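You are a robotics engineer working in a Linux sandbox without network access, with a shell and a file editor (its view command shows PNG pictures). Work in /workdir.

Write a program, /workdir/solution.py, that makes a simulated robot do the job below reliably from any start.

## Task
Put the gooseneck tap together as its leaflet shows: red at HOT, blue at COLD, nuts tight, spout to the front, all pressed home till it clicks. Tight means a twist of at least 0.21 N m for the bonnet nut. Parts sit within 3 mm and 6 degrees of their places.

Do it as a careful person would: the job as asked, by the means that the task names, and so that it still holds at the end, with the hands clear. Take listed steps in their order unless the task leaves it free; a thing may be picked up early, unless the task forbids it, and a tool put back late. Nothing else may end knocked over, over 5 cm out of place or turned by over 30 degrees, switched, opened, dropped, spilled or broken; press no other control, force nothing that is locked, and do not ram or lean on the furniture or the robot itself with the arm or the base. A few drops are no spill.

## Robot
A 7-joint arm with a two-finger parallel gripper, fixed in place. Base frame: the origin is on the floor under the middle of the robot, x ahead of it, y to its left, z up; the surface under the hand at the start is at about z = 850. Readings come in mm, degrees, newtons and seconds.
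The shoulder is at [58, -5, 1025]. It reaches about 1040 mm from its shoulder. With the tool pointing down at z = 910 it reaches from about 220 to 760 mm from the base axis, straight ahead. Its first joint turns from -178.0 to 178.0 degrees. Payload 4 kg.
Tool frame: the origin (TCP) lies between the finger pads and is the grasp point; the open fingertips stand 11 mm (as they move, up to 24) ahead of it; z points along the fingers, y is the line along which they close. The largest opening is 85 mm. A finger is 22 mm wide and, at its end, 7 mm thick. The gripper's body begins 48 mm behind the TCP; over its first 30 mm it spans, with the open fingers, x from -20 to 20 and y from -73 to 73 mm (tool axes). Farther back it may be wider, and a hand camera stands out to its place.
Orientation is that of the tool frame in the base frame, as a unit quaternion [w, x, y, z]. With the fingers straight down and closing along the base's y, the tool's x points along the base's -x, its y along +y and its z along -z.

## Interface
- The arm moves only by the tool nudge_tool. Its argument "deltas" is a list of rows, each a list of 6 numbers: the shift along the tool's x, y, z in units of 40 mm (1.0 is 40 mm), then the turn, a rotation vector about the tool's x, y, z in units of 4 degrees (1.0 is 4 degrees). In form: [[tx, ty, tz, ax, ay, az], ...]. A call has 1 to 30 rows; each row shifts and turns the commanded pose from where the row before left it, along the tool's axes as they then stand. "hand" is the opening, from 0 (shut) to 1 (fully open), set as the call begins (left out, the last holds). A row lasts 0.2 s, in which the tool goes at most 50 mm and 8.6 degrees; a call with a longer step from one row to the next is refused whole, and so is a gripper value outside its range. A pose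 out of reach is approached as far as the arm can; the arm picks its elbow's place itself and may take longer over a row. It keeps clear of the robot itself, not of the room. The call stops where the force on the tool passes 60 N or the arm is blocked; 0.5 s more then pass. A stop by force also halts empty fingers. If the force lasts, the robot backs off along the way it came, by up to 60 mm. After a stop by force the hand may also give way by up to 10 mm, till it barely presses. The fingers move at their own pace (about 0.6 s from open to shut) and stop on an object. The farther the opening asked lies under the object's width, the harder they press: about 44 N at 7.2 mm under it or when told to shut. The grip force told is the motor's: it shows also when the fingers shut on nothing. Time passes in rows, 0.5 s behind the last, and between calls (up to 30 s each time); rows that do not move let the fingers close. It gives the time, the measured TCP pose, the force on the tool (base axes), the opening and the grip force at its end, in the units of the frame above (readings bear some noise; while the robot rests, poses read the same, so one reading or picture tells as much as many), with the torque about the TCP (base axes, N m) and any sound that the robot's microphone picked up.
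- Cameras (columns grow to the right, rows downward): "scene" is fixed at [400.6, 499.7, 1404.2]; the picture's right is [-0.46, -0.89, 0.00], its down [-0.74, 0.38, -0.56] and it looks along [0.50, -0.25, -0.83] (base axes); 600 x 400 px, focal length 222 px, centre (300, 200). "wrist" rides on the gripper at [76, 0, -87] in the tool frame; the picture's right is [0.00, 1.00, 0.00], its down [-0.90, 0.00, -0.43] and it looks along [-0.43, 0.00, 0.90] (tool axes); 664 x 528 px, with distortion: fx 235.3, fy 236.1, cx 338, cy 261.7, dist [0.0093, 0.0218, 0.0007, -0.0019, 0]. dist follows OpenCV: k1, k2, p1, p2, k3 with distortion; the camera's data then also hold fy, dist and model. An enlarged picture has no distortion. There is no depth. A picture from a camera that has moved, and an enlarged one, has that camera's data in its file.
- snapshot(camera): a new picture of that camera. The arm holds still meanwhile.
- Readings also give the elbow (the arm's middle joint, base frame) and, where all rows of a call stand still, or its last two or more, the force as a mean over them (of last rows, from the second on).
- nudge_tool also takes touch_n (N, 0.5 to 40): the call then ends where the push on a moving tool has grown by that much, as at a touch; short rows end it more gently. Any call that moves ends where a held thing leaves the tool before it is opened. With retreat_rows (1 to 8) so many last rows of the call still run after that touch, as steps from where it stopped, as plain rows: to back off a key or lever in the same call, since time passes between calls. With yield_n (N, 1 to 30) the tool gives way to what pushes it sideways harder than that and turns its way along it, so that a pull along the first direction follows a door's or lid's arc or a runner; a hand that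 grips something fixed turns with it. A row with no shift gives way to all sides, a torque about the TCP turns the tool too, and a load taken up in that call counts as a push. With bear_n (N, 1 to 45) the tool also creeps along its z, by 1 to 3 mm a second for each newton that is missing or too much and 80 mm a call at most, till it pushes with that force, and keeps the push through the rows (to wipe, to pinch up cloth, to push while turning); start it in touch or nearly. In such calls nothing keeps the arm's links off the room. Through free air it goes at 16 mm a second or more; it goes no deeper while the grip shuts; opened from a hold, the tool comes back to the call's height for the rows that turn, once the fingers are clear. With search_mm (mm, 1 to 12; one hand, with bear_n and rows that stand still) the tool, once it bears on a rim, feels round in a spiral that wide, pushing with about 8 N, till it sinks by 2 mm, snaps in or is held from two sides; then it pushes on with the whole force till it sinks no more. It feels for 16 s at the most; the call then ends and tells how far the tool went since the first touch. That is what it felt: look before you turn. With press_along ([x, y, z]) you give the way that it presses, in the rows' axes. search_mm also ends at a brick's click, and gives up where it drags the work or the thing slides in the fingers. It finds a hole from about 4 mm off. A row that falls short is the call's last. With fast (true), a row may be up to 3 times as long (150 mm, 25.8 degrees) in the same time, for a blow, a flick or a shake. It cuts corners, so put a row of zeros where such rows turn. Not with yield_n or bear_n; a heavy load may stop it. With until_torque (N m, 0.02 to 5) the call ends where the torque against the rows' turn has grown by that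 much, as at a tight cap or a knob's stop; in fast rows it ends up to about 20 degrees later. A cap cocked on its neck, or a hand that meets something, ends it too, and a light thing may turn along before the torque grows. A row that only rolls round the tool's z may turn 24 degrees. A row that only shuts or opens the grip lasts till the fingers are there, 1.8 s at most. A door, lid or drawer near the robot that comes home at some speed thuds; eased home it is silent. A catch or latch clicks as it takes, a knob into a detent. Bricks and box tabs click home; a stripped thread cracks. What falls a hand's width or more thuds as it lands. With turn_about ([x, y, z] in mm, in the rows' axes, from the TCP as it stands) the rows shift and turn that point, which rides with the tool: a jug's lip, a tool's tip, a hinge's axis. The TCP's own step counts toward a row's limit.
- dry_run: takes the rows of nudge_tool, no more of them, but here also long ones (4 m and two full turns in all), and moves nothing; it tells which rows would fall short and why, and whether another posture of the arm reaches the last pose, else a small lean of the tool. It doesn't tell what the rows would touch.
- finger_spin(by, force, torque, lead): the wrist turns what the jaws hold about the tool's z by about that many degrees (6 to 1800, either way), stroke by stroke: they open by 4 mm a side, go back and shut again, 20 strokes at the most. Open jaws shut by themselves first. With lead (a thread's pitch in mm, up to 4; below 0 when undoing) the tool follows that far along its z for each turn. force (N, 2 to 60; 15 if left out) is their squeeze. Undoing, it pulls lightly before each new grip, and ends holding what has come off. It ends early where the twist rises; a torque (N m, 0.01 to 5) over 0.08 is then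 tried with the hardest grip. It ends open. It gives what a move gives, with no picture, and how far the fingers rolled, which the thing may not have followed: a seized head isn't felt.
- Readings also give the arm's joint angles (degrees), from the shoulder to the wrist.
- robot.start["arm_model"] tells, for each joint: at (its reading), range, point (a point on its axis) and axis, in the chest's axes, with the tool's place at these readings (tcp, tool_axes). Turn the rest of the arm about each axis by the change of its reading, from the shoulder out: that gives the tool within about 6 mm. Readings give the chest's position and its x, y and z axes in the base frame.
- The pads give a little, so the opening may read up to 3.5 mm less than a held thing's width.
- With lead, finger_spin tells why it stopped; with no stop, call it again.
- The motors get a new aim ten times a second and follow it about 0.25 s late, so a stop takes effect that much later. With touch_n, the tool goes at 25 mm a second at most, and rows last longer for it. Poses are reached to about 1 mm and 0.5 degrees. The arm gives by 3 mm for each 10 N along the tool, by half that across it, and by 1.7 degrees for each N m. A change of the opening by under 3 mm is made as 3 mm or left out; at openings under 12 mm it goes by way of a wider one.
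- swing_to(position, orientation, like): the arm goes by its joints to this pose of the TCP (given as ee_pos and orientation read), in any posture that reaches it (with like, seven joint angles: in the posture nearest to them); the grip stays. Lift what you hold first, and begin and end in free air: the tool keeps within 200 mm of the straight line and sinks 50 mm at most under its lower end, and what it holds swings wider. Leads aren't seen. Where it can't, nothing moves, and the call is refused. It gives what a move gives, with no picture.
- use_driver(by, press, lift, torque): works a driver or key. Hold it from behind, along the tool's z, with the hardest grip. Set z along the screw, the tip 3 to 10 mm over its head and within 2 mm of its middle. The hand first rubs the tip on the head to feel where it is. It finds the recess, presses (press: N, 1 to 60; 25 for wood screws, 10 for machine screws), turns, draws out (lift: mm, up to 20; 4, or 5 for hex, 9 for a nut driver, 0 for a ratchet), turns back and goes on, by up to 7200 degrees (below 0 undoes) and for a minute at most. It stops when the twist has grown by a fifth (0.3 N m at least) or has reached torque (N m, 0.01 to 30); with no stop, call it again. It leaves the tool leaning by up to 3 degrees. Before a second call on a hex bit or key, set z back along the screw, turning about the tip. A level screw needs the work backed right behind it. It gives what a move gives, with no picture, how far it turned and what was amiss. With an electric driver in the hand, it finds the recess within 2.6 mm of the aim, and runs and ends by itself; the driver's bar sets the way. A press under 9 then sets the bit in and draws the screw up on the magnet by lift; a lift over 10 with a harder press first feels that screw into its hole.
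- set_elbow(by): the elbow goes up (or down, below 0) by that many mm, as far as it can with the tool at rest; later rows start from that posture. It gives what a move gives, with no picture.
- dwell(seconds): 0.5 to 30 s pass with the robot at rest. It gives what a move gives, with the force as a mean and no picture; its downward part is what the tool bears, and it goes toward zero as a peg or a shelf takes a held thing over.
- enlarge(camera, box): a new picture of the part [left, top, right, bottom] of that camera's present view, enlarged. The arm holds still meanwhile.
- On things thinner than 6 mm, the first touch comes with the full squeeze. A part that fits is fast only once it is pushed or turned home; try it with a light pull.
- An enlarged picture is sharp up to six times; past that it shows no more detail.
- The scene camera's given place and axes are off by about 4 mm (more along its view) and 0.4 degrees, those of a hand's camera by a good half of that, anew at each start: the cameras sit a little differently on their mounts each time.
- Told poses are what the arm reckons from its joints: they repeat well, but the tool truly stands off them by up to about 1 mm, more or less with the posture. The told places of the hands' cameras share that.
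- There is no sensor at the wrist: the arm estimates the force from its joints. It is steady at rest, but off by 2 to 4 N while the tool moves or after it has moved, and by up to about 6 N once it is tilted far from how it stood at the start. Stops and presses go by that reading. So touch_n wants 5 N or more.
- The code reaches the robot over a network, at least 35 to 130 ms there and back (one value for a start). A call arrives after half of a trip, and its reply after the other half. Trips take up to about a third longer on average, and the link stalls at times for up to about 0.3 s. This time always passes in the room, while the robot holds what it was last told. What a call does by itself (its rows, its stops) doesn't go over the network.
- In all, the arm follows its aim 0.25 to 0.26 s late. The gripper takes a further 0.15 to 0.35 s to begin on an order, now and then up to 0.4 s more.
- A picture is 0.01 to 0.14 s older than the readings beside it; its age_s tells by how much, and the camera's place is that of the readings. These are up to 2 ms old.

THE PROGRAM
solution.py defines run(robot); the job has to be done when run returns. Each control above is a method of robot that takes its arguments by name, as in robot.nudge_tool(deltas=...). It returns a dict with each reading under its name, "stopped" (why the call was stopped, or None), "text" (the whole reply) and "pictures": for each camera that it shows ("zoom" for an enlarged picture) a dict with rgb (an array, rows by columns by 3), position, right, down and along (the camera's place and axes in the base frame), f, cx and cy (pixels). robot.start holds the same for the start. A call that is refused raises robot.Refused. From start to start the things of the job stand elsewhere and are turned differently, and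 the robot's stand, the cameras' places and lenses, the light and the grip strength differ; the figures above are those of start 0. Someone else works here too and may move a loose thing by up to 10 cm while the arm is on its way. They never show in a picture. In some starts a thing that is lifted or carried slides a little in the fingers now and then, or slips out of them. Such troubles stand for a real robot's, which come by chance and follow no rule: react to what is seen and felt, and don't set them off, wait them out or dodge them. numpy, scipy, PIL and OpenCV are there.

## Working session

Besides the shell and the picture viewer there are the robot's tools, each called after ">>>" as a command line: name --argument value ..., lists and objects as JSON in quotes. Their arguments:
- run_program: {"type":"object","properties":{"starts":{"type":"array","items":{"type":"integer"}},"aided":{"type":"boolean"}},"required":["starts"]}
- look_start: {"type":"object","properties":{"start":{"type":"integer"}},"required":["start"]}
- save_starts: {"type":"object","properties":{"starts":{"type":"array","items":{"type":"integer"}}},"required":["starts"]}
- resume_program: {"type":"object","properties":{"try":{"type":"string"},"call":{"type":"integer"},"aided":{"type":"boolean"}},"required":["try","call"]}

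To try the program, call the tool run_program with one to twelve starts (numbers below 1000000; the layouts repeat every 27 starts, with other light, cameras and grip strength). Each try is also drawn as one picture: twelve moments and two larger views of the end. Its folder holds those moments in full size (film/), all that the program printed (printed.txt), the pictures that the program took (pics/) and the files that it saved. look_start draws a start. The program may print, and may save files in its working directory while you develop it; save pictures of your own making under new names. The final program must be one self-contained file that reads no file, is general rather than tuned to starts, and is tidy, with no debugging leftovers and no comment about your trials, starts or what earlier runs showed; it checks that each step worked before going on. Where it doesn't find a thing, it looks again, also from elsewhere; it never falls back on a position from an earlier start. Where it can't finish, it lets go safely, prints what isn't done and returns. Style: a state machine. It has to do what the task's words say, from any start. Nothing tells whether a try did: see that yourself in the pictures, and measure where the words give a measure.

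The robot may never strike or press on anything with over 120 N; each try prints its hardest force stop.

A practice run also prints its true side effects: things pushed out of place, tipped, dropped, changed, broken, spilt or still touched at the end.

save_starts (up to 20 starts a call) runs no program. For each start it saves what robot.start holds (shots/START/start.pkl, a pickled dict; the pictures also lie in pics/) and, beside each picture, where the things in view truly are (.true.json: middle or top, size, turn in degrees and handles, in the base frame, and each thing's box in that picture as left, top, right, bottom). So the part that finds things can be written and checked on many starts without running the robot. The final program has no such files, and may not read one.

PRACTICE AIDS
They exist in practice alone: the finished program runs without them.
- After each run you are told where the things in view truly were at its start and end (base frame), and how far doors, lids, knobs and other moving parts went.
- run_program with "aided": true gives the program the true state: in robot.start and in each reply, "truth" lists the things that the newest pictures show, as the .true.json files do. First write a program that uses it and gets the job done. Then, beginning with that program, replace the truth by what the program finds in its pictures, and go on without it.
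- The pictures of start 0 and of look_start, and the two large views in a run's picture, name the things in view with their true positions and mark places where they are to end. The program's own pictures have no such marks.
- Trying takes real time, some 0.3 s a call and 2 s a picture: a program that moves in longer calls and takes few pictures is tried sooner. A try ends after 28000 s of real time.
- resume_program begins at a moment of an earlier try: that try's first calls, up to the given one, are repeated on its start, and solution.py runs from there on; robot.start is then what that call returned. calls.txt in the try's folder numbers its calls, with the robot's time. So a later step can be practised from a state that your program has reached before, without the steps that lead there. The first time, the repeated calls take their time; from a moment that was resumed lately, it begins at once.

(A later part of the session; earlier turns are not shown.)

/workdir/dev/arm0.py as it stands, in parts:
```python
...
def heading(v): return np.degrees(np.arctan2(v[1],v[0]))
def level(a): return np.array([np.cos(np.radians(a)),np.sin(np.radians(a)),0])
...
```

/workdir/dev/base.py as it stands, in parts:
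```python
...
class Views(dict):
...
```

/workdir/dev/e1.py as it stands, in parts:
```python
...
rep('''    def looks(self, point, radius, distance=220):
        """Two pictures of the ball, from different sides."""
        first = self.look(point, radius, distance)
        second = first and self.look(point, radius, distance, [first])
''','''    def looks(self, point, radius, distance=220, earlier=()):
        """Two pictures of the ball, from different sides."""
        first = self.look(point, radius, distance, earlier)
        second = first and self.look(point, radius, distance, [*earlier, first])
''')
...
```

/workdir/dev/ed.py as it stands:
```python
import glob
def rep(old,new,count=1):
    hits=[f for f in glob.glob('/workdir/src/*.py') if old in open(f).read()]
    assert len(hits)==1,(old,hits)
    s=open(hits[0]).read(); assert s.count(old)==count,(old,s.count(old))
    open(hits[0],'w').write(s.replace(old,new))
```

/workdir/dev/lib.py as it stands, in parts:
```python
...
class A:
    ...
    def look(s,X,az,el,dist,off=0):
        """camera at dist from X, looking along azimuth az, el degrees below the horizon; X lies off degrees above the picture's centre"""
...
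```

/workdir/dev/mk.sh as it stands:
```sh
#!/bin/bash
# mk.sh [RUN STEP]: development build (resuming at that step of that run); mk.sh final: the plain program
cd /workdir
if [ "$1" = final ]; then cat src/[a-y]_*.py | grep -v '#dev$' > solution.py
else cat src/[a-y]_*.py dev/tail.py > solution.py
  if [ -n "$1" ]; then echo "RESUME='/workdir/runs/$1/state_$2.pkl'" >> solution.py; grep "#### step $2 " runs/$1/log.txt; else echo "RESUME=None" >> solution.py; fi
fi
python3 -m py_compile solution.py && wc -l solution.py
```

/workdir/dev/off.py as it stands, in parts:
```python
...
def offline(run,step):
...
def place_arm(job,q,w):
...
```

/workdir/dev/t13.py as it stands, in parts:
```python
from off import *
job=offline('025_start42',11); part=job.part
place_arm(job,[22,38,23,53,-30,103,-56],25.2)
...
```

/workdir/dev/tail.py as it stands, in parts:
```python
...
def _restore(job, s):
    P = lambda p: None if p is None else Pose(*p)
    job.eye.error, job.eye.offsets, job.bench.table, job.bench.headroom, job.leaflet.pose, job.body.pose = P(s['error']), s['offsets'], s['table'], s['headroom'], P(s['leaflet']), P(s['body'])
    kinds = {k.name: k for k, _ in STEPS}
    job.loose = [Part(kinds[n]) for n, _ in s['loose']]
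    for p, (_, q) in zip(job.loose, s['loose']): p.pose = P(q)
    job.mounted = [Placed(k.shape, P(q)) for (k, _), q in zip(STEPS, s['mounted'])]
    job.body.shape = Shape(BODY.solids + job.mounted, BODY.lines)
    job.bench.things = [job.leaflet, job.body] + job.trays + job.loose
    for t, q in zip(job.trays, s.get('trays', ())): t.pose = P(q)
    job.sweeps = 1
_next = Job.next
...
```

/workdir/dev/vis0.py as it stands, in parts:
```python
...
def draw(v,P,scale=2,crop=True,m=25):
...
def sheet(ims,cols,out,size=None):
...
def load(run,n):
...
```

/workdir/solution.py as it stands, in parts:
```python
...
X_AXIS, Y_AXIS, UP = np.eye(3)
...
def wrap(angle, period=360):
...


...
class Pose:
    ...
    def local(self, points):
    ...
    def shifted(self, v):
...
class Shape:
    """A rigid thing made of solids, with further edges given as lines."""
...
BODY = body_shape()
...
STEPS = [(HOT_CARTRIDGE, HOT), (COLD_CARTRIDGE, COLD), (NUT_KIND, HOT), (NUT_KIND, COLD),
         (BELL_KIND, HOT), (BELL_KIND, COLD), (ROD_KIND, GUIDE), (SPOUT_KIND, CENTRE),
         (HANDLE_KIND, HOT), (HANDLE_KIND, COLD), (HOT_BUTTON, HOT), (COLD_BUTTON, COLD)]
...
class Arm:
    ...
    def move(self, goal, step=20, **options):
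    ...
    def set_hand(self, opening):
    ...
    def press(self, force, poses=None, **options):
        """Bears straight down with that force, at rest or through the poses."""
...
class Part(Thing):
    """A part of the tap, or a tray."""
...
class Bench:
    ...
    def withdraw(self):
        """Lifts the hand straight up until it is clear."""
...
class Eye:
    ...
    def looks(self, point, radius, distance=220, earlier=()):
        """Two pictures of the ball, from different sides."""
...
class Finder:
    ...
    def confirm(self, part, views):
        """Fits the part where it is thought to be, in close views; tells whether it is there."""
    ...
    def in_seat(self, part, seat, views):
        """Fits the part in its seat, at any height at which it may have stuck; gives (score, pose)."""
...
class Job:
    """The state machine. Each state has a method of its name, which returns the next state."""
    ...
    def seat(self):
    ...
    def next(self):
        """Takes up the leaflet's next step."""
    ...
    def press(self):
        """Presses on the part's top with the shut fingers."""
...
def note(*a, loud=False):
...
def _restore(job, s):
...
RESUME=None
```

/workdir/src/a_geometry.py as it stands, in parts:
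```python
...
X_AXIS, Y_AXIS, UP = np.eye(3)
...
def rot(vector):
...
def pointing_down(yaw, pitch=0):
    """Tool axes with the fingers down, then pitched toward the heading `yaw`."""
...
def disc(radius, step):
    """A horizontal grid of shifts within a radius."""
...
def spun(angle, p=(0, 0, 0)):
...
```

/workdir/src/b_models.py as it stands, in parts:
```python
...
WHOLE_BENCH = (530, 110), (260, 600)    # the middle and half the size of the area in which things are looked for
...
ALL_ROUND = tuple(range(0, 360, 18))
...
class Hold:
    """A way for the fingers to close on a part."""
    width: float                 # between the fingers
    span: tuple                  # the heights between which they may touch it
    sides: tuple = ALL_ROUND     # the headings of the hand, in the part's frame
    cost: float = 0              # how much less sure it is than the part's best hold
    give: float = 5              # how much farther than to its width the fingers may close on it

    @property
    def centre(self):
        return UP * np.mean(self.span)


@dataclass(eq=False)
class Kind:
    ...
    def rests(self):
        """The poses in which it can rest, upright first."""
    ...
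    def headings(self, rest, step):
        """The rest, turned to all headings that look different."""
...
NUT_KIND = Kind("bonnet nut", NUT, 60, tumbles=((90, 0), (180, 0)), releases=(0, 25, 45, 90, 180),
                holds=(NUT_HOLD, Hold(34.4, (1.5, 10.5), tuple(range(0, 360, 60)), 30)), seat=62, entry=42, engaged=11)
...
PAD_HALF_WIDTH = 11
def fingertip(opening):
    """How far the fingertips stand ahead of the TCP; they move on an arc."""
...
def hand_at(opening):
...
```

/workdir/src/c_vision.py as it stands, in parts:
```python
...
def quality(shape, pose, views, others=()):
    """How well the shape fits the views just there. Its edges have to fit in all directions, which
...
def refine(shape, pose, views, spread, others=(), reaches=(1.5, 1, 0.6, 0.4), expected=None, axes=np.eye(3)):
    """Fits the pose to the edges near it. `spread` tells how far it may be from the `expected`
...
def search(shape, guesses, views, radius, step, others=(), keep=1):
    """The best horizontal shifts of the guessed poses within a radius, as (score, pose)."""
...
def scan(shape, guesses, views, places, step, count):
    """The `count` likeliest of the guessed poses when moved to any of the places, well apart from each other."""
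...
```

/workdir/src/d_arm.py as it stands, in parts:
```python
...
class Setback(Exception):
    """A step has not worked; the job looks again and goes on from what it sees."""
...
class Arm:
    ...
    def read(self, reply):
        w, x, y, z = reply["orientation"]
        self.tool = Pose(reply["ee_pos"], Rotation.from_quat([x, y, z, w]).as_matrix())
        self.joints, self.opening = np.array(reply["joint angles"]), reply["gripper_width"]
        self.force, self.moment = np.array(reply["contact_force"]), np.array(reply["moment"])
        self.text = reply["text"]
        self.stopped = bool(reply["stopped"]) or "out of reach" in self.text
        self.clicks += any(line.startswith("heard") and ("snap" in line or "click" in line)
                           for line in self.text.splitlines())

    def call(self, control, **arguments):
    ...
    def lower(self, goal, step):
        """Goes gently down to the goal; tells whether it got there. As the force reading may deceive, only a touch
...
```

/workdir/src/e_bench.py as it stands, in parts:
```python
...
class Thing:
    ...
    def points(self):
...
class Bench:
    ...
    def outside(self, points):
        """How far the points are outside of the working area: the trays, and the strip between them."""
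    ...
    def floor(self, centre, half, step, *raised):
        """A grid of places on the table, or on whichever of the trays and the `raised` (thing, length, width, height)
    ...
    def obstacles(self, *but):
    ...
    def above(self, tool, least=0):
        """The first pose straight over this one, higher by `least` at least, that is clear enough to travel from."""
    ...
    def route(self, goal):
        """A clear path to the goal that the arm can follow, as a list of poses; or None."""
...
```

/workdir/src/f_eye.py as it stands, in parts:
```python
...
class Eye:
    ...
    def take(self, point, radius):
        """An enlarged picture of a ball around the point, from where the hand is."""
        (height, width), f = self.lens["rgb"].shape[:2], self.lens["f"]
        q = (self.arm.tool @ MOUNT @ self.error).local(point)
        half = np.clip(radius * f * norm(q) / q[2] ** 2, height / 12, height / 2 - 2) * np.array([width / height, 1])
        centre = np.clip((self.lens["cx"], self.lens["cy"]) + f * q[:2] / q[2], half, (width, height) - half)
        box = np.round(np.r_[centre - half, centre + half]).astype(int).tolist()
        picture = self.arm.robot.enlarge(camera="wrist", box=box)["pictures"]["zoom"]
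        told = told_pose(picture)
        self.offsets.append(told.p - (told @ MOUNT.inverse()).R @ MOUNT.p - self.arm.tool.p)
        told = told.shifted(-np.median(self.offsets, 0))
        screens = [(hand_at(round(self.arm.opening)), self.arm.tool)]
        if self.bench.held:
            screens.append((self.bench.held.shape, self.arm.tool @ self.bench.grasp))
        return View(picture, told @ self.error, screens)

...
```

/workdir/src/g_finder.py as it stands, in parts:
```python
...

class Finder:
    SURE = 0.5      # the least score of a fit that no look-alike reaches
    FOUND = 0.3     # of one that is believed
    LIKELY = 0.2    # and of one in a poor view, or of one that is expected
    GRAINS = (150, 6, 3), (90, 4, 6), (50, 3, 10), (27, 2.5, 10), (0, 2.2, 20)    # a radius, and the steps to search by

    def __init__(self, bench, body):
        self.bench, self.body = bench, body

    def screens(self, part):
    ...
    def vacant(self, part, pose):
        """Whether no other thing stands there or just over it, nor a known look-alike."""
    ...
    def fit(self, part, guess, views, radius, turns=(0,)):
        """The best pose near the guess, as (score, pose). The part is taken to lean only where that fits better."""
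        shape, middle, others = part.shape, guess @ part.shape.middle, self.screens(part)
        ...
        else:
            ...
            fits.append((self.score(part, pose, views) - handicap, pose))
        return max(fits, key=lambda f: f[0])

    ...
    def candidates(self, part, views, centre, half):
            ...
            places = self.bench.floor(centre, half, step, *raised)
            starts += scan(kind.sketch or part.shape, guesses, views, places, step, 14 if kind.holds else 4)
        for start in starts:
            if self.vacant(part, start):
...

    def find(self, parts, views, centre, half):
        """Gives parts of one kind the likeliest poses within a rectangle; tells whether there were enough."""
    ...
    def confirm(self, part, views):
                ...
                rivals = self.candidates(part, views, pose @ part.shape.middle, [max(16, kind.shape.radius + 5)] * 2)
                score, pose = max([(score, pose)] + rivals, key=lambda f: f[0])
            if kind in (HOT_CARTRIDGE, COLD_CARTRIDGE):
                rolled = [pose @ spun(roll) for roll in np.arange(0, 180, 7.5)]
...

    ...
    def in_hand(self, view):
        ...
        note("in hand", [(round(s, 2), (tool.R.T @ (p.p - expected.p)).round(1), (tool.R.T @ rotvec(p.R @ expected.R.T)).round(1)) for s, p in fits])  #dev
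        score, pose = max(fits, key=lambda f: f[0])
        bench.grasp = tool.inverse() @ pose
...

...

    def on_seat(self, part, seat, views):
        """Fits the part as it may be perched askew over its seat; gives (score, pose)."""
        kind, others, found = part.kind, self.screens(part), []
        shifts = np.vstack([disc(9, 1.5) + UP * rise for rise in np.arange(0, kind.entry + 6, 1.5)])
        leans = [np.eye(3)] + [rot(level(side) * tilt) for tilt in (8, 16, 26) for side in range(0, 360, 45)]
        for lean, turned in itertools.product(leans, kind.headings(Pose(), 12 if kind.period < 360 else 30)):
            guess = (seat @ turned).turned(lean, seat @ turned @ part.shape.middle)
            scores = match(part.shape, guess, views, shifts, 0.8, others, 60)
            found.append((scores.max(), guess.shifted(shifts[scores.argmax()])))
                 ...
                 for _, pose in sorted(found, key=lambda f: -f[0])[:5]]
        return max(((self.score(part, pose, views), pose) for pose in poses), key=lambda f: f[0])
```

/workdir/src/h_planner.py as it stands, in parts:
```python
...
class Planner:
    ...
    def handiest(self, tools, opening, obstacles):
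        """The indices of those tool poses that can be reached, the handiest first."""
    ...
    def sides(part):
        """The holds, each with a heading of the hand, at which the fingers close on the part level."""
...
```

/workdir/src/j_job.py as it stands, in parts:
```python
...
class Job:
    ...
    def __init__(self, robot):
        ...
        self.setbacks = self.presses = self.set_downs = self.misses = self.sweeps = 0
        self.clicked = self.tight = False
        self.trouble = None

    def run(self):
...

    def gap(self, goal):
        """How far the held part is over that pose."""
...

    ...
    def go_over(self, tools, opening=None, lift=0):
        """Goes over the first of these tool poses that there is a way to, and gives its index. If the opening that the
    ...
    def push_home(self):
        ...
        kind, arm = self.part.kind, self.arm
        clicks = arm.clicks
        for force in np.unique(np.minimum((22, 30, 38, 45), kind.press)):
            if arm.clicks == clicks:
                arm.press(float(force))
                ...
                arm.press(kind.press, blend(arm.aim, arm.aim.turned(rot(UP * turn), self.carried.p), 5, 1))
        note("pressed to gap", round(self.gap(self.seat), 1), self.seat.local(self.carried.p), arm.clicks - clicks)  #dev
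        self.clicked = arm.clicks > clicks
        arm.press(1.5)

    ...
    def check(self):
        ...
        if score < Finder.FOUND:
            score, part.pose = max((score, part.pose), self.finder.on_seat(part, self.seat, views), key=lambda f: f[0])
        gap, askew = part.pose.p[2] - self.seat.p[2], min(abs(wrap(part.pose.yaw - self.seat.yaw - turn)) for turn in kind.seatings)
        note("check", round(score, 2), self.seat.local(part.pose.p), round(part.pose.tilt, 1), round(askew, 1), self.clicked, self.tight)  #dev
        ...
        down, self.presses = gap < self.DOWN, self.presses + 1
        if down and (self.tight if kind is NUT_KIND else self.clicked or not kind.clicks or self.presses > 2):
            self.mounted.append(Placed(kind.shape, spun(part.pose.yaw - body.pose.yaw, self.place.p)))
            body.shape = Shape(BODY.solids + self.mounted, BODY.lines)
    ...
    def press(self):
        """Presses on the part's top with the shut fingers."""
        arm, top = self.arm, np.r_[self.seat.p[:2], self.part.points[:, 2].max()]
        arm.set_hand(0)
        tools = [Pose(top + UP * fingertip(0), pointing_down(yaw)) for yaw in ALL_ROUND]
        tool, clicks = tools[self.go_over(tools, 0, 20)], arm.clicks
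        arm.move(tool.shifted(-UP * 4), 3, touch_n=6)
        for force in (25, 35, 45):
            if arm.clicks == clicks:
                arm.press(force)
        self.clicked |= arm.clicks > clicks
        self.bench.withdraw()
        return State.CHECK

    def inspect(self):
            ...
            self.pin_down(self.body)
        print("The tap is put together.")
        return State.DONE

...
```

```bash
cd /workdir; for r in 019_start23 021_start31 025_start33; do echo "=== $r"; grep -E -B3 -A4 "pop|snap, snap" runs/$r/log.txt | sed 's/ q=\[[^]]*\]//; s/stopped in row.*by as much/touch/; s/ \. nudge_//; s/deltas/d/; s/ [0-9]*s\]/]/' | cut -c1-190; done; grep -l 'snap, snap' runs/*/log.txt
```

```text
=== 019_start23
[343] {d: 2} p=[494.4 140. 997.5] yaw=-203 tilt=0.3 F=[1.6 -0.5 0.] M=[0.19 0.13 0.24] w=18.0/38.7 
[344] {d: 6, touch_n: 6} p=[494.3 139.8 989.8] yaw=-203 tilt=0.3 F=[0.8 -0.6 1.4] M=[0.23 0.05 0.18] w=18.0/39.1 touch a 
[344] touch at gap 1.4 [-0.33 0.28 1.37]
[345] {d: 4, bear_n: 22.0} p=[494. 139.5 988.4] yaw=-203 tilt=0.4 F=[-4.8 -2.7 20.6] M=[0.12 0.25 0.24] w=18.0/38.8 ['heard: snap, pop']
[345] pressed to gap -0.0 [-0.36 -0.09 -0.03] 1
[346] {d: 4, bear_n: 1.5} p=[494.1 139.6 988.4] yaw=-203 tilt=0.2 F=[0.7 -0.2 0.7] M=[0.17 0.01 0.25] w=18.0/38.9 ['heard: snap']
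[347] {d: 2, hand: 0.29} p=[494.1 139.6 988.4] yaw=-203 tilt=0.2 F=[0.7 -0.3 0.6] M=[0.24 0. 0.26] w=25.2/0.1 
[348] {d: 3} p=[493.9 139.7 1008.5] yaw=-203 tilt=0.2 F=[0.9 -0.5 -1.2] M=[0.37 0.09 0.06] w=25.2/0.1 
=== 021_start31
[363] {d: 2} p=[470.4 229.8 983.] yaw=-160 tilt=0.3 F=[-1.3 2.1 -1.4] M=[-0.36 -0.24 0.06] w=34.7/39.2 
[364] {d: 9, touch_n: 6} p=[470.9 230. 967.3] yaw=-160 tilt=0.4 F=[-0.5 0.8 -0.2] M=[-0.11 -0.19 -0.01] w=34.7/39.4 touch a 
[364] touch at gap 1.8 [-0.1 0.02 1.77]
[365] {d: 4, bear_n: 22.0} p=[471. 230.2 967.] yaw=-160 tilt=0.6 F=[-5.2 -2.5 20.7] M=[-0.21 0.01 0.] w=34.7/39.0 ['heard: pop']
[366] {d: 4, bear_n: 30.0} p=[470.9 230.1 966.1] yaw=-160 tilt=0.8 F=[-7.5 -3.7 27.9] M=[-0.22 -0.07 0.04] w=34.7/38.9 ['heard: snap, snap']
[366] pressed to gap 0.6 [-0.2 -0.23 0.57] 1
[367] {d: 4, bear_n: 1.5} p=[470.9 230.1 966.1] yaw=-160 tilt=0.7 F=[-2.8 0.1 -0.1] M=[-0.04 -0.52 0.02] w=34.7/39.0 
[368] {d: 2, hand: 0.49} p=[470.9 230.1 966.] yaw=-160 tilt=0.6 F=[-0.7 -0.6 -0.6] M=[0.11 -0.01 0.02] w=41.7/0.0 
[369] {d: 4} p=[471.2 230.8 995.8] yaw=-160 tilt=0.7 F=[-1.4 1.5 -1.1] M=[-0.25 -0.29 -0.07] w=41.7/0.1 
--
[391] {d: 6, touch_n: 6} p=[563.9 188.2 990.4] yaw=-204 tilt=0.5 F=[-3.1 0.5 3.7] M=[-0.02 -0.48 -0.01] w=17.9/39.2 
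[391] touch at gap 1.2 [0.05 -0.18 1.21]
[392] {d: 4, bear_n: 22.0} p=[564. 188. 990.2] yaw=-204 tilt=0.2 F=[-6.3 -0.4 21.1] M=[-0.05 -0.38 -0.01] w=17.9/40.0 
[393] {d: 4, bear_n: 25.0} p=[563.5 187.9 989.2] yaw=-204 tilt=0.2 F=[-6.6 -1.5 25.8] M=[-0.16 -0.02 -0.06] w=17.9/39.9 ['heard: snap, pop']
[393] pressed to gap 0.0 [0.01 0.07 0.01] 1
[394] {d: 4, bear_n: 1.5} p=[563.7 187.9 989.2] yaw=-204 tilt=0.5 F=[-0.7 0.7 1.5] M=[-0.03 -0.21 -0.08] w=17.9/39.7 ['heard: snap']
[395] {d: 2, hand: 0.29} p=[563.8 188. 989.1] yaw=-204 tilt=0.5 F=[-0.7 0.8 1.1] M=[-0.04 -0.11 -0.06] w=25.2/0.0 
[396] {d: 3} p=[563.5 187.9 1009.2] yaw=-204 tilt=0.5 F=[-1.8 1.2 -0.9] M=[-0.3 -0.46 -0.19] w=25.2/0.1 
=== 025_start33
[316] at entry [0.18 -0.24 17.03] 0.2
[317] {d: 9, touch_n: 6} p=[611.6 86.4 967.9] yaw=-228 tilt=0.1 F=[-1.1 1.5 1.9] M=[-0.21 -0.17 0.22] w=34.6/48.7 touch a 
[317] touch at gap 1.6 [0.39 -0.43 1.63]
[318] {d: 4, bear_n: 22.0} p=[611.2 86.7 966.5] yaw=-228 tilt=0.3 F=[-5.8 1.7 19.6] M=[-0.24 -0.04 0.26] w=34.6/48.8 ['heard: snap, pop']
[318] pressed to gap 0.2 [0.1 0.17 0.23] 1
[319] {d: 4, bear_n: 1.5} p=[611.2 86.7 966.5] yaw=-228 tilt=0.3 F=[-1.3 1.5 1.2] M=[-0.12 -0.41 0.27] w=34.6/48.9 ['heard: snap']
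[320] {d: 2, hand: 0.49} p=[611.6 86.8 966.6] yaw=-228 tilt=0.1 F=[-0.7 1.4 0.8] M=[-0.09 -0.1 0.3] w=41.6/0.0 
[321] {d: 4} p=[611. 86.5 996.9] yaw=-228 tilt=0.1 F=[0.7 1. -0.7] M=[-0.2 0.24 0.14] w=41.6/0.1 
runs/021_start31/log.txt
```

```bash
cd /workdir/dev; cat > /tmp/e.py <<'EOF'
from ed import rep
rep('''(19.5, 31), (19.5, 0)''','''(18, 31), (18, 0)''')
rep('''        self.clicks += any(line.startswith("heard") and ("snap" in line or "click" in line)
                           for line in self.text.splitlines())
''','''        for line in self.text.splitlines():
            if line.startswith("heard"):
                self.clicks += line.count("snap") + line.count("click") - line.count("pop")
''')
rep('''        self.clicks = 0
''','''        self.clicks = 0    # how many parts have been heard to snap in, and not to pop out again
''')
EOF
PYTHONPATH=. python3 /tmp/e.py; cd ..; dev/mk.sh 025_start37 9; cat >> solution.py <<'EOF'
def run(robot):
    s = pickle.load(open(RESUME, 'rb'))
    robot.start.setdefault('arm_model', s['model']); robot.start['pictures'] = dict(wrist=s['lens'])
    job = Job(robot); _restore(job, s); job.next(); arm = job.arm; job.part.pose = None
    def heights():
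        views = job.eye.looks(job.body.pose @ (0, 0, 95), 95)
        job.finder.confirm(job.body, views)
        for k in (7, 8, 9):
            kind, (x, y) = STEPS[k]; seat = job.body.pose @ Pose((x, y, kind.seat)); p = Part(kind)
            keep = job.body.shape; job.body.shape = Shape(BODY.solids + [m for i, m in enumerate(job.mounted) if i != k], BODY.lines)
            sc, pose = job.finder.in_seat(p, seat, views); job.body.shape = keep
            note('height', kind.name, round(sc, 2), seat.local(pose.p), round(pose.tilt, 1), round(wrap(pose.yaw - seat.yaw, 90), 1))
    for d in (10, 4, 2, 2.75): arm.move(arm.aim.shifted(-UP * d), 2.5, touch_n=6)
    for f in (22, 30, 38, 45): arm.press(f)
    arm.press(1.5); arm.set_hand(42); job.bench.withdraw()
    heights()
EOF
```

```text
[377 1701s] #### step 9 after call 377
2008 solution.py
```

>>> resume_program --try "025_start37" --call 415

```text
start 37: the program ran to its end; ended at 1038 s after 15 calls; force stops 0; side effects: none; picture: runs/026_start37/film.png
truly, at the start (base frame, mm): tap body middle [654.0, 146.0, 885.0], turned -57.0 degrees; hot cartridge middle [519.0, 106.0, 881.0], turned 165.0 degrees; bell cover middle [660.0, 357.0, 877.0], turned -167.0 degrees; cold cartridge middle [517.0, 323.0, 886.0], turned 134.0 degrees; bell cover middle [695.0, 430.0, 877.0], turned -144.0 degrees; drain pull rod middle [562.0, 512.0, 894.0], turned -87.0 degrees; bonnet nut middle [591.0, 345.0, 862.0], turned -161.0 degrees; cross handle middle [591.0, -249.0, 867.0], turned 151.0 degrees; hot button middle [590.0, -78.0, 862.0], turned -158.0 degrees; bonnet nut middle [604.0, 439.0, 862.0], turned -87.0 degrees; cross handle middle [514.0, -197.0, 867.0], turned -87.0 degrees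; cold button middle [609.0, -166.0, 862.0], turned -16.0 degrees; gooseneck spout middle [677.0, -152.0, 924.0], turned -12.0 degrees; tap parts tray middle [604.0, 444.0, 864.0], turned -87.0 degrees
truly, at the end (base frame, mm): tap body middle [654.0, 146.0, 885.0], turned -57.0 degrees; bell cover middle [627.0, 189.0, 914.0], turned -153.0 degrees; bell cover middle [682.0, 104.0, 914.0], turned 70.0 degrees; drain pull rod middle [671.0, 159.0, 931.0], turned -93.0 degrees; cross handle middle [682.0, 103.0, 952.0], turned -57.0 degrees; hot button middle [590.0, -79.0, 862.0], turned -159.0 degrees; cross handle middle [626.0, 189.0, 952.0], turned -148.0 degrees; cold button middle [609.0, -167.0, 862.0], turned -16.0 degrees; gooseneck spout middle [626.0, 129.0, 962.0], turned -58.0 degrees; gooseneck tap leaflet middle [865.0, 140.0, 983.0], turned -90.0 degrees; tap trim tray middle [598.0, -151.0, 863.0], turned -102.0 degrees; tap parts tray middle [604.0, 444.0, 864.0], turned -87.0 degrees
truly, parts that move: saturday lid of the weekly pill box turns from 0 (shut) to 120 (open) degrees: -0 at the start, -0 to -0 on the way, -0 at the end; thursday lid of the weekly pill box turns from 0 (shut) to 120 (open) degrees: -0 at the start, -0 to -0 on the way, -0 at the end; uv sanitizer start button slides from 0 (shut) to 3 (open) mm: -0 at the start, -0 to -0 on the way, -0 at the end
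```

```bash
cd /workdir; cat runs/026*/log.txt | sed 's/ q=\[[^]]*\]//; s/stopped in row.*by as much/touch/; s/ \. nudge_//; s/deltas/d/; s/ [0-9]*s\]/]/' | cut -c1-190; grep -E '^\[(40[4-9]|41[0-5]) ' runs/025_start37/log.txt | sed 's/ q=\[[^]]*\]//' | cut -c1-260
```

```text
[-1] #### step 9 after call 0
[1] {d: 6, touch_n: 6} p=[681.4 101.7 975.1] yaw=-192 tilt=4.0 F=[1.7 0.1 0.6] M=[-0.08 0.08 0.27] w=34.4/49.8 
[2] {d: 3, touch_n: 6} p=[681.6 102. 971.1] yaw=-192 tilt=4.0 F=[0.6 -1.2 0.9] M=[0.12 -0.15 0.16] w=34.4/49.9 
[3] {d: 2, touch_n: 6} p=[681.6 101.8 970.3] yaw=-192 tilt=4.1 F=[0.8 -2.5 2.4] M=[0.29 -0.01 0.16] w=34.4/49.7 
[4] {d: 3, touch_n: 6} p=[681.7 101.8 970.1] yaw=-192 tilt=4.3 F=[-0.7 -2.4 6.8] M=[0.35 -0.02 0.17] w=34.4/49.8 
[5] {d: 4, bear_n: 22} p=[681.5 101.8 969.9] yaw=-192 tilt=4.5 F=[-2.7 -3. 20.5] M=[0.32 0.14 0.24] w=34.4/49.6 
[6] {d: 4, bear_n: 30} p=[681.8 102.2 968.2] yaw=-192 tilt=4.6 F=[-1.4 -1.9 15.9] M=[-0.26 0.12 0.16] w=34.4/49.6 ['heard: snap']
[7] {d: 4, bear_n: 38} p=[681.3 102.3 963.5] yaw=-192 tilt=4.9 F=[-7.5 -3.4 32.2] M=[0.29 0.08 0.17] w=34.4/49.8 
[8] {d: 4, bear_n: 45} p=[681.7 102.8 955.] yaw=-192 tilt=4.8 F=[-9.5 -0.5 40.] M=[-0.28 0.03 0.17] w=34.4/50.0 
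[9] {d: 4, bear_n: 1.5} p=[681.7 102.8 954.9] yaw=-192 tilt=4.3 F=[-0.7 2.4 3.4] M=[-0.17 -0.43 0.17] w=34.4/50.0 
[10] {d: 2, hand: 0.49} p=[681.3 101.6 954.1] yaw=-192 tilt=4.3 F=[1.4 0.6 0.2] M=[-0.11 0.21 0.19] w=42.0/0.1 
[11] {d: 3} p=[681.6 101.5 981.6] yaw=-192 tilt=4.3 F=[-1. -0.4 -1.1] M=[0.01 -0.21 0.07] w=42.0/0.0 
[12] {d: 11} p=[608.9 150.7 1076.4] yaw=-192 tilt=0.2 F=[0.7 -0.5 0.3] M=[0.05 -0.16 0.13] w=42.0/0.1 
[13] . picture [654. 146. 945.] 95 from [686. 136. 1166.]
[14] {d: 16} p=[600.5 145.2 1076.5] yaw=88 tilt=20.1 F=[0. -0.6 0.2] M=[0.02 -0.01 0.13] w=42.0/0.1 
[15] . picture [654. 146. 945.] 95 from [599. 42. 1134.]
[15] confirm tap body 0.48 [640.3 137. 940.1] -57.2 0.0 | truth off [-13.7 -9. 55.1] yaw -57.0 tilt 0
[15] height spout 0.74 [0.12 -0.16 0.08] 0.1 -1.2
[15] height cross handle 0.56 [0.13 -0.02 -0.25] 0.2 0.3
[15] height cross handle 0.52 [0.23 0.02 0.01] 0.3 -0.5
[404 1774s] . set_el {by: 200} p=[595.7 -257.5 968.1] yaw=15 tilt=0.3 F=[0.3 -1.2 -1.5] M=[0.16 -0.17 0.16] w=34.8/50.5 ['out of reach, approached as far as the arm can: row 1']
[405 1782s] . nudge_ {deltas: 30} p=[653.1 -16.2 986.9] yaw=-124 tilt=0.4 F=[-0.3 -1.5 -1.3] M=[0.18 -0.21 0.13] w=34.8/50.4 
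[406 1787s] . nudge_ {deltas: 17} p=[682.6 103. 998.3] yaw=-13 tilt=0.3 F=[-0.1 -1.7 -0.9] M=[0.1 -0.09 0.17] w=34.8/49.3 
[407 1787s] . picture [682. 103. 981.] 38 from [606. 118. 1088.]
[407 1790s] in hand [(0.26, ([-0.3, -0., -0.2]), ([-0., 0.1, 0.7])), (0.41, ([-0.3, -0.3, -1.1]), ([-0.1, -0., 0.7])), (0.52, ([-0.3, 0.9, -1.1]), ([-4., -0., 0.3]))]
[408 1793s] . set_el {by: 200} p=[682.4 103.1 998.3] yaw=-13 tilt=0.3 F=[1. 0. -2.] M=[-0.06 0.17 0.14] w=34.8/50.0 ['out of reach, approached as far as the arm can: row 1']
[409 1801s] . nudge_ {deltas: 30} p=[679.9 101.2 1018.2] yaw=-192 tilt=4.5 F=[2. 0.2 -0.4] M=[-0.02 0.13 0.14] w=34.8/49.7 
[410 1802s] . nudge_ {deltas: 3} p=[680.8 101.1 996.9] yaw=-192 tilt=4.5 F=[-0.4 -1.1 -0.5] M=[0.13 -0.23 0.06] w=34.4/49.1 
[411 1803s] . picture [681. 102. 981.] 38 from [756. 80. 1086.]
[411 1805s] in hand [(0.62, ([-0.2, -0.1, -0.]), ([-0.1, 0.1, -0.1])), (0.55, ([-0.3, -0.1, 0.1]), ([-0.1, 0.1, -0.1])), (0.46, ([-0.2, 0., 0.1]), ([-0.6, 0.3, -0.4]))]
[412 1806s] . picture [663. 132. 915.] 75 from [756. 80. 1086.]
[412 1809s] still tap body 0.49 [0. 0. 0.] [0.2 -0.04 -0.] 0.01
[413 1812s] . nudge_ {deltas: 2} p=[680.8 101.1 996.9] yaw=-192 tilt=4.5 F=[-0.5 -0.9 -0.5] M=[0.1 -0.24 0.08] w=34.4/50.1 
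[414 1814s] . nudge_ {deltas: 4, touch_n: 7} p=[681.2 101.2 985.8] yaw=-192 tilt=4.5 F=[-0.9 -0.7 0.3] M=[0. -0.17 0.15] w=34.4/49.2 
[415 1815s] . nudge_ {deltas: 2} p=[681.4 101.5 985.1] yaw=-192 tilt=4.0 F=[-0.3 -1.3 0.4] M=[0.05 -0.17 0.13] w=34.4/49.8 
[415 1815s] at entry [0.09 0.18 16.75] 0.3
```

```bash
cd /workdir/dev; cat > /tmp/e.py <<'EOF'
from ed import rep
rep('''        self.text = reply["text"]
        self.stopped = bool(reply["stopped"]) or "out of reach" in self.text
        for line in self.text.splitlines():
            if line.startswith("heard"):
''','''        self.stopped = bool(reply["stopped"]) or "out of reach" in reply["text"]
        self.listen(reply)

    def listen(self, reply):
        for line in reply["text"].splitlines():
            if line.startswith("heard"):
''')
rep('''        picture = self.arm.robot.enlarge(camera="wrist", box=box)["pictures"]["zoom"]
''','''        reply = self.arm.robot.enlarge(camera="wrist", box=box)
        self.arm.listen(reply)
        picture = reply["pictures"]["zoom"]
''')
rep('''        """Two pictures of the ball, from different sides."""
        first = self.look(point, radius, distance, earlier)
        second = first and self.look(point, radius, distance, [*earlier, first])
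        if not second:
            raise Setback("there is no place to look from")
        return [first, second]
''','''        """Two pictures of the ball, from different sides; fewer if it is hidden."""
        first = self.look(point, radius, distance, earlier)
        second = first and self.look(point, radius, distance, [*earlier, first])
        return [view for view in (first, second) if view]
''')
rep('''        self.clicked = self.tight = False
        self.trouble = None
''','''        self.tight, self.trouble = False, None
        self.silent = []     # the parts that are down, but have not clicked
''')
rep('''        self.clicked = self.tight = False
        if len''','''        self.tight = False
        if len''')
rep('''    def gap(self, goal):''','''    @property
    def clicked(self):
        """Whether the part of this step has clicked, with all before it still fast."""
        return self.arm.clicks + len(self.silent) > sum(kind.clicks for kind, _ in STEPS[:len(self.mounted)])

    def gap(self, goal):''')
rep('''        clicks = arm.clicks
        for force in np.unique(np.minimum((22, 30, 38, 45), kind.press)):
            if arm.clicks == clicks:''','''        for force in np.unique(np.minimum((22, 30, 38, 45), kind.press)):
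            if not self.clicked:''')
rep('''arm.clicks - clicks)  #dev
        self.clicked = arm.clicks > clicks
''','''arm.clicks)  #dev
''')
rep('''        if down and (self.tight if kind is NUT_KIND else self.clicked or not kind.clicks or self.presses > 2):
''','''        if down and kind.clicks and not self.clicked and self.presses > 5:
            self.silent.append(kind.name)
        if down and (self.tight if kind is NUT_KIND else self.clicked or not kind.clicks):
''')
rep('''        """Presses on the part's top with the shut fingers."""
        arm, top = self.arm, np.r_[self.seat.p[:2], self.part.points[:, 2].max()]
        arm.set_hand(0)
        tools = [Pose(top + UP * fingertip(0), pointing_down(yaw)) for yaw in ALL_ROUND]
        tool, clicks = tools[self.go_over(tools, 0, 20)], arm.clicks
        arm.move(tool.shifted(-UP * 4), 3, touch_n=6)
        for force in (25, 35, 45):
            if arm.clicks == clicks:
                arm.press(force)
        self.clicked |= arm.clicks > clicks
''','''        """Presses on the part's top with the shut fingers; with their lower edge, where the hand has to lean."""
        arm, top = self.arm, np.r_[self.seat.p[:2], self.part.points[:, 2].max()]
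        arm.set_hand(0)
        for lean in (0, 12, 24):
            axes = [pointing_down(yaw, pitch) for yaw in ALL_ROUND for pitch in {-lean, lean}]
            tools = [Pose(top, R) @ Pose((np.sign(R[2, 0].round(2)) * (PAD_HALF_WIDTH - 2), 0, -fingertip(0) - lean / 25))
                     for R in axes]
            if self.planner.handiest(tools, 0, self.bench.obstacles(self.part)):
                break
        arm.lower(tools[self.go_over(tools, 0, 20)].shifted(-UP * 3), 3)
        for force in (25, 35, 45):
            if not self.clicked:
                arm.press(force)
''')
rep('''        print("The tap is put together.")
''','''        print("The tap is put together" + "".join(f", but a {name} has not clicked" for name in self.silent) + ".")
''')
rep('''            starts += scan(kind.sketch or part.shape, guesses, views, places, step, 14 if kind.holds else 4)
''','''            far = self.bench.outside(places) > 20    # where other things stand, which must not crowd the part out
            for zone, count in ((places[~far], 14 if kind.holds else 4), (places[far], 4)):
                starts += scan(kind.sketch or part.shape, guesses, views, zone, step, count)
''')
EOF
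PYTHONPATH=. python3 /tmp/e.py; grep -n 'arm.text\|self.text' ../src/*.py; sed -i "s/^    job.sweeps = 1/    job.sweeps = 1; job.arm.clicks = sum(k.clicks for k, _ in STEPS[:len(job.mounted)])/" tail.py
cat > t14.py <<'EOF'
from off import *
V=Views('025_start40'); job=offline('025_start40',4); part=job.part; part.upright=False
sh=part.shape; allv=[V[n] for n in (447,449,453,263,265,458)]
res=[]
for tilt in (115,119,123,127,131):
  for z in (875,877,879,881):
    g=spun(91)@Pose(R=rot(Y_AXIS*tilt)); g=g.shifted(np.array([438,328,z])-g@sh.middle)
    s,p=search(sh,[g],allv,6,.75)[0]; p=refine(sh,p,allv,(5,5,5,10,10,10),(),(1,.6,.4))
    res.append((quality(sh,p,allv),tilt,z,p))
res.sort(key=lambda r:-r[0])
for q,t,z,p in res[:8]: print(round(q,2),t,z,(p@sh.middle).round(1),round(p.tilt,1),round(heading(p.axis),1),(p@sh.surface)[:,2].min().round(1))
print([ (r@sh.middle).round(1) for r in part.kind.rests],job.bench.table)
sheet([draw(v,[(sh,res[0][3])],1) for v in allv[:3]],3,'m1.png',400)
EOF
python3 t14.py
```

```text
0.58 119 881 [438.9 330.4 880.5] 118.9 91.3 856.7
0.58 119 879 [439.  330.2 880.1] 118.7 91.6 856.3
0.56 119 877 [438.7 329.9 879.2] 118.6 91.5 855.4
0.49 123 881 [438.8 330.3 880.6] 119.9 91.1 856.9
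0.41 119 875 [439.9 327.9 875. ] 118.6 91.1 851.3
0.4 115 875 [439.7 329.5 875.6] 114.9 91.4 851.7
0.37 115 877 [438.6 330.  877.5] 114.7 91.1 853.6
0.36 115 881 [438.9 330.3 880.6] 114.3 91.6 856.7
[array([ 0. ,  0. , 22.5]), array([ 0. ,  0. , 22.2]), array([ 0.,  0., 23.]), array([ 0. ,  0. , 22.5])] 849.7998108935878
```

View /workdir/dev/m1.png

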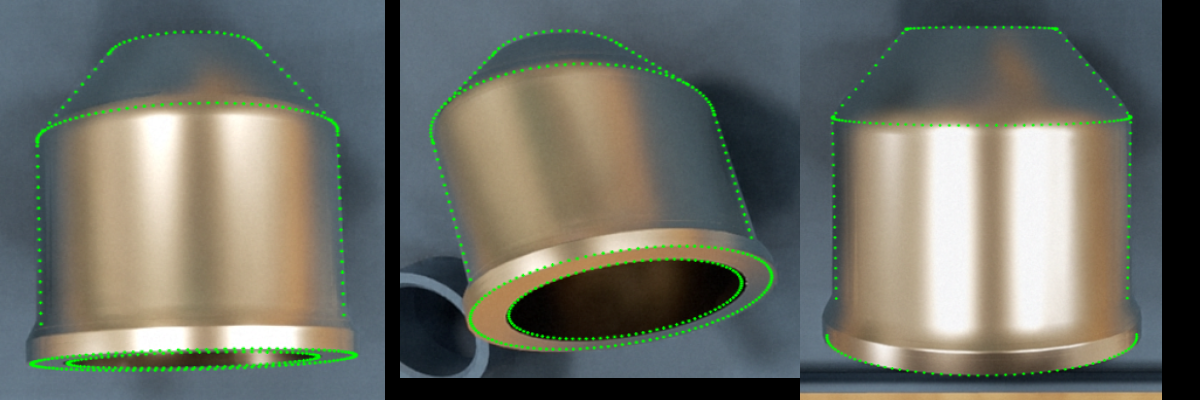

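```bash
cd /workdir/dev; cat > /tmp/e.py <<'EOF'
from ed import rep
rep('''    def on_seat(self, part, seat, views):
        """Fits the part as it may be perched askew over its seat; gives (score, pose)."""
        kind, others, found = part.kind, self.screens(part), []
        shifts = np.vstack([disc(9, 1.5) + UP * rise for rise in np.arange(0, kind.entry + 6, 1.5)])
        leans = [np.eye(3)] + [rot(level(side) * tilt) for tilt in (8, 16, 26) for side in range(0, 360, 45)]
        for lean, turned in itertools.product(leans, kind.headings(Pose(), 12 if kind.period < 360 else 30)):
            guess = (seat @ turned).turned(lean, seat @ turned @ part.shape.middle)
''','''    def askew(self, part, near, views, lowest, highest):
        """Fits the part as it may lean on something, between these heights over a pose; gives (score, pose)."""
        kind, others, found = part.kind, self.screens(part), []
        shifts = np.vstack([disc(9, 1.5) + UP * rise for rise in np.arange(lowest, highest, 1.5)])
        leans = [np.eye(3)] + [rot(level(side) * tilt) for tilt in (6, 12, 19, 26) for side in range(0, 360, 45)]
        for lean, turned in itertools.product(leans, kind.headings(Pose(), 12 if kind.period < 360 else 30)):
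            guess = (near @ turned).turned(lean, near @ turned @ part.shape.middle)
''')
rep('''            score, part.pose = max((score, part.pose), self.finder.on_seat(part, self.seat, views), key=lambda f: f[0])
''','''            score, part.pose = best_of((score, part.pose), self.finder.askew(part, self.seat, views, 0, kind.entry + 6))
''')
rep('''                score, pose = max([(score, pose)] + rivals, key=lambda f: f[0])
''','''                score, pose = best_of((score, pose), *rivals)
            if 0.12 < score < 0.45:
                leaning = self.askew(part, pose, views, -3, 9)
                score, pose = best_of((score, pose), (leaning[0] - 0.12, leaning[1]))
''')
rep('''        return max(fits, key=lambda f: f[0])''','''        return best_of(*fits)''')
rep('''        score, pose = max(fits, key=lambda f: f[0])''','''        score, pose = best_of(*fits)''')
rep('''        return max(((self.score(part, pose, views), pose) for pose in poses), key=lambda f: f[0])''','''        return best_of(*((self.score(part, pose, views), pose) for pose in poses))''')
rep('''class Finder:
''','''def best_of(*fits):
    """Each fit is a score and a pose."""
    return max(fits, key=lambda fit: fit[0])


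class Finder:
''')
EOF
PYTHONPATH=. python3 /tmp/e.py; cat > t14.py <<'EOF'
from off import *
V=Views('025_start40'); job=offline('025_start40',4); part=job.part; part.upright=False; sh=part.shape
N=sorted(V.info)
def pair(n): return [V[N[N.index(n)-1]],V[n]]
for n,c,h in ((265,(439,328,879),91),(297,(439,328,880),91),(449,(438,329,878),91),(460,(438,329,878),91),(269,(507,119,911),170),(273,(492,232,872),79),(325,(487,26,897),168),(330,(457,-6,880),89),(336,(456,-12,880),89),(364,(686,-488,873),180),(416,(456,-11,873),89)):
    g=spun(h)@part.kind.rests[2]; part.pose=g.shifted(np.array(c)-g@sh.middle); t=time.time()
    job.finder.confirm(part,pair(n))
vs=[V[n] for n in N if 342<n<=358]; part.pose=None; job.finder.find([part],vs,*WHOLE_BENCH)
V=Views('025_start42'); job=offline('025_start42',11); part=job.part; part.pose=None; part.upright=False
job.finder.find([part],[V[n] for n in (525,528,530,532,534,536,538,540)],*WHOLE_BENCH)
job.finder.find([part],[],*WHOLE_BENCH); part.pose=Pose((500,0,850)); print(job.finder.confirm(part,[]), job.finder.confirm(job.body,[]))
job=offline('025_start37',11); job.part.pose=job.seat; place_arm(job,[14,39,-8,50,5,92,-4],0); top=np.r_[job.seat.p[:2], job.part.points[:, 2].max()]
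for lean in (0,12,24):
    axes = [pointing_down(yaw, pitch) for yaw in ALL_ROUND for pitch in {-lean, lean}]
    tools = [Pose(top, R) @ Pose((np.sign(R[2, 0].round(2)) * (PAD_HALF_WIDTH - 2), 0, -fingertip(0) - lean / 25)) for R in axes]
    h=job.planner.handiest(tools,0,job.bench.obstacles(job.part)); print(lean,len(h),[bool(job.bench.route(job.bench.above(tools[i],20))) for i in h[:5]],[(job.bench.above(tools[i],20).p.round(), ((tools[i]@hand_at(0).corners)[:,2].min()-top[2]).round(1)) for i in h[:2]])
EOF
python3 t14.py
```

```text
confirm bell cover 0.47 [439.  330.3 880.4] -266.0 119.1 
confirm bell cover 0.38 [438.7 330.1 880.2] -269.0 120.0 
confirm bell cover 0.42 [438.8 330.1 879.9] 88.1 118.9 
confirm bell cover 0.39 [438.7 330.1 879.9] -267.0 119.0 
confirm bell cover 0.24 [520.4 154.3 910.6] 40.0 93.0 
confirm bell cover 0.14 [537.5 220.1 879.2] 79.2 93.0 
confirm bell cover 0.43 [487.4  23.1 896.4] -191.5 132.6 
confirm bell cover 0.4 [467.4 -21.9 872.8] -269.4 130.9 
confirm bell cover 0.19 [465.7 -31.  868.9] -266.8 131.0 
confirm bell cover 0.11 [ 690.5 -487.9  873.5] -179.7 127.4 
confirm bell cover 0.39 [453.2 -16.4 872.3] -267.1 129.3 
find bell cover [(np.float64(0.51), array([438., 329., 878.]), 128), (np.float64(0.38), array([ 686., -487.,  873.]), 131), (np.float64(0.36), array([ 686., -450.,  873.]), 131)]
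find cold button [(np.float64(-0.08), array([ 771., -413.,  857.]), 51), (np.float64(-0.08), array([ 771., -375.,  856.]), 51), (np.float64(-0.09), array([ 772., -367.,  856.]), 51)]
find cold button []
confirm cold button 0.0 [492.   -0.  857.5] 0.0 0.0 
confirm tap body 0.0 [476.2 145.9 939.7] 8.3 0.0 
False False
0 0 [] []
12 18 [True, True, True, True, True] [(array([ 685.,  102., 1019.]), np.float64(0.1)), (array([ 684.,  101., 1019.]), np.float64(0.1))]
24 18 [True, True, True, True, True] [(array([ 680.,  104., 1020.]), np.float64(0.1)), (array([ 681.,  101., 1020.]), np.float64(0.1))]
```

```bash
cd /workdir/dev; cat > t14.py <<'EOF'
from off import *
V=Views('025_start40'); job=offline('025_start40',4); part=job.part; part.upright=False; sh=part.shape
N=sorted(V.info); ims=[]
def pair(n): return [V[N[N.index(n)-1]],V[n]]
for n,c,h in ((325,(487,26,897),168),(330,(457,-6,880),89)):
    g=spun(h)@part.kind.rests[2]; part.pose=g.shifted(np.array(c)-g@sh.middle); t=time.time()
    job.finder.confirm(part,pair(n)); ims+=[draw(v,[(sh,part.pose)],1,crop=False,others=job.finder.screens(part)) for v in pair(n)]
sheet(ims,4,'m1.png',330)
V=Views('025_start42'); job=offline('025_start42',11); part=job.part; part.pose=None; part.upright=False
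vs=[V[n] for n in (525,528,530,532,534,536,538,540)]
places=job.bench.floor(*WHOLE_BENCH,2.2); places=places[job.bench.outside(places)<=20]
g=[pose for rest in part.rests for pose in part.kind.headings(rest,20)]
for s in scan(part.shape,g,vs,places,2.2,14): print((s@part.shape.middle).round(),round(s.tilt),job.finder.vacant(part,s),end='; ')
s,p=job.finder.fit(part,Pose((447,-58,858)),vs,3); print('\n',s,p.p,p.tilt,job.finder.vacant(part,p), job.trays[1].pose.local(p.p))
EOF
python3 t14.py
```

```text
confirm bell cover 0.43 [487.4  23.1 896.4] -191.5 132.6 
confirm bell cover 0.4 [467.4 -21.9 872.8] -269.4 130.9 
[417. 383. 862.] 0 False; [424. 454. 862.] 0 False; [417. 383. 862.] 180 False; [424. 454. 862.] 180 False; [426. 452. 863.] 51 False; [417. 381. 863.] 51 False; [415. 383. 863.] 51 False; [415. 386. 863.] 51 False; [420. 381. 863.] 51 False; [422. 454. 863.] 51 False; [424. 452. 863.] 51 False; [426. 454. 863.] 51 False; [420. 383. 863.] 51 False; [424. 456. 863.] 51 False; 
 0.45662947774769314 [446.03 -57.9  858.2 ] 0.0009366157619803899 True [-129.01  -66.11    8.49]
```

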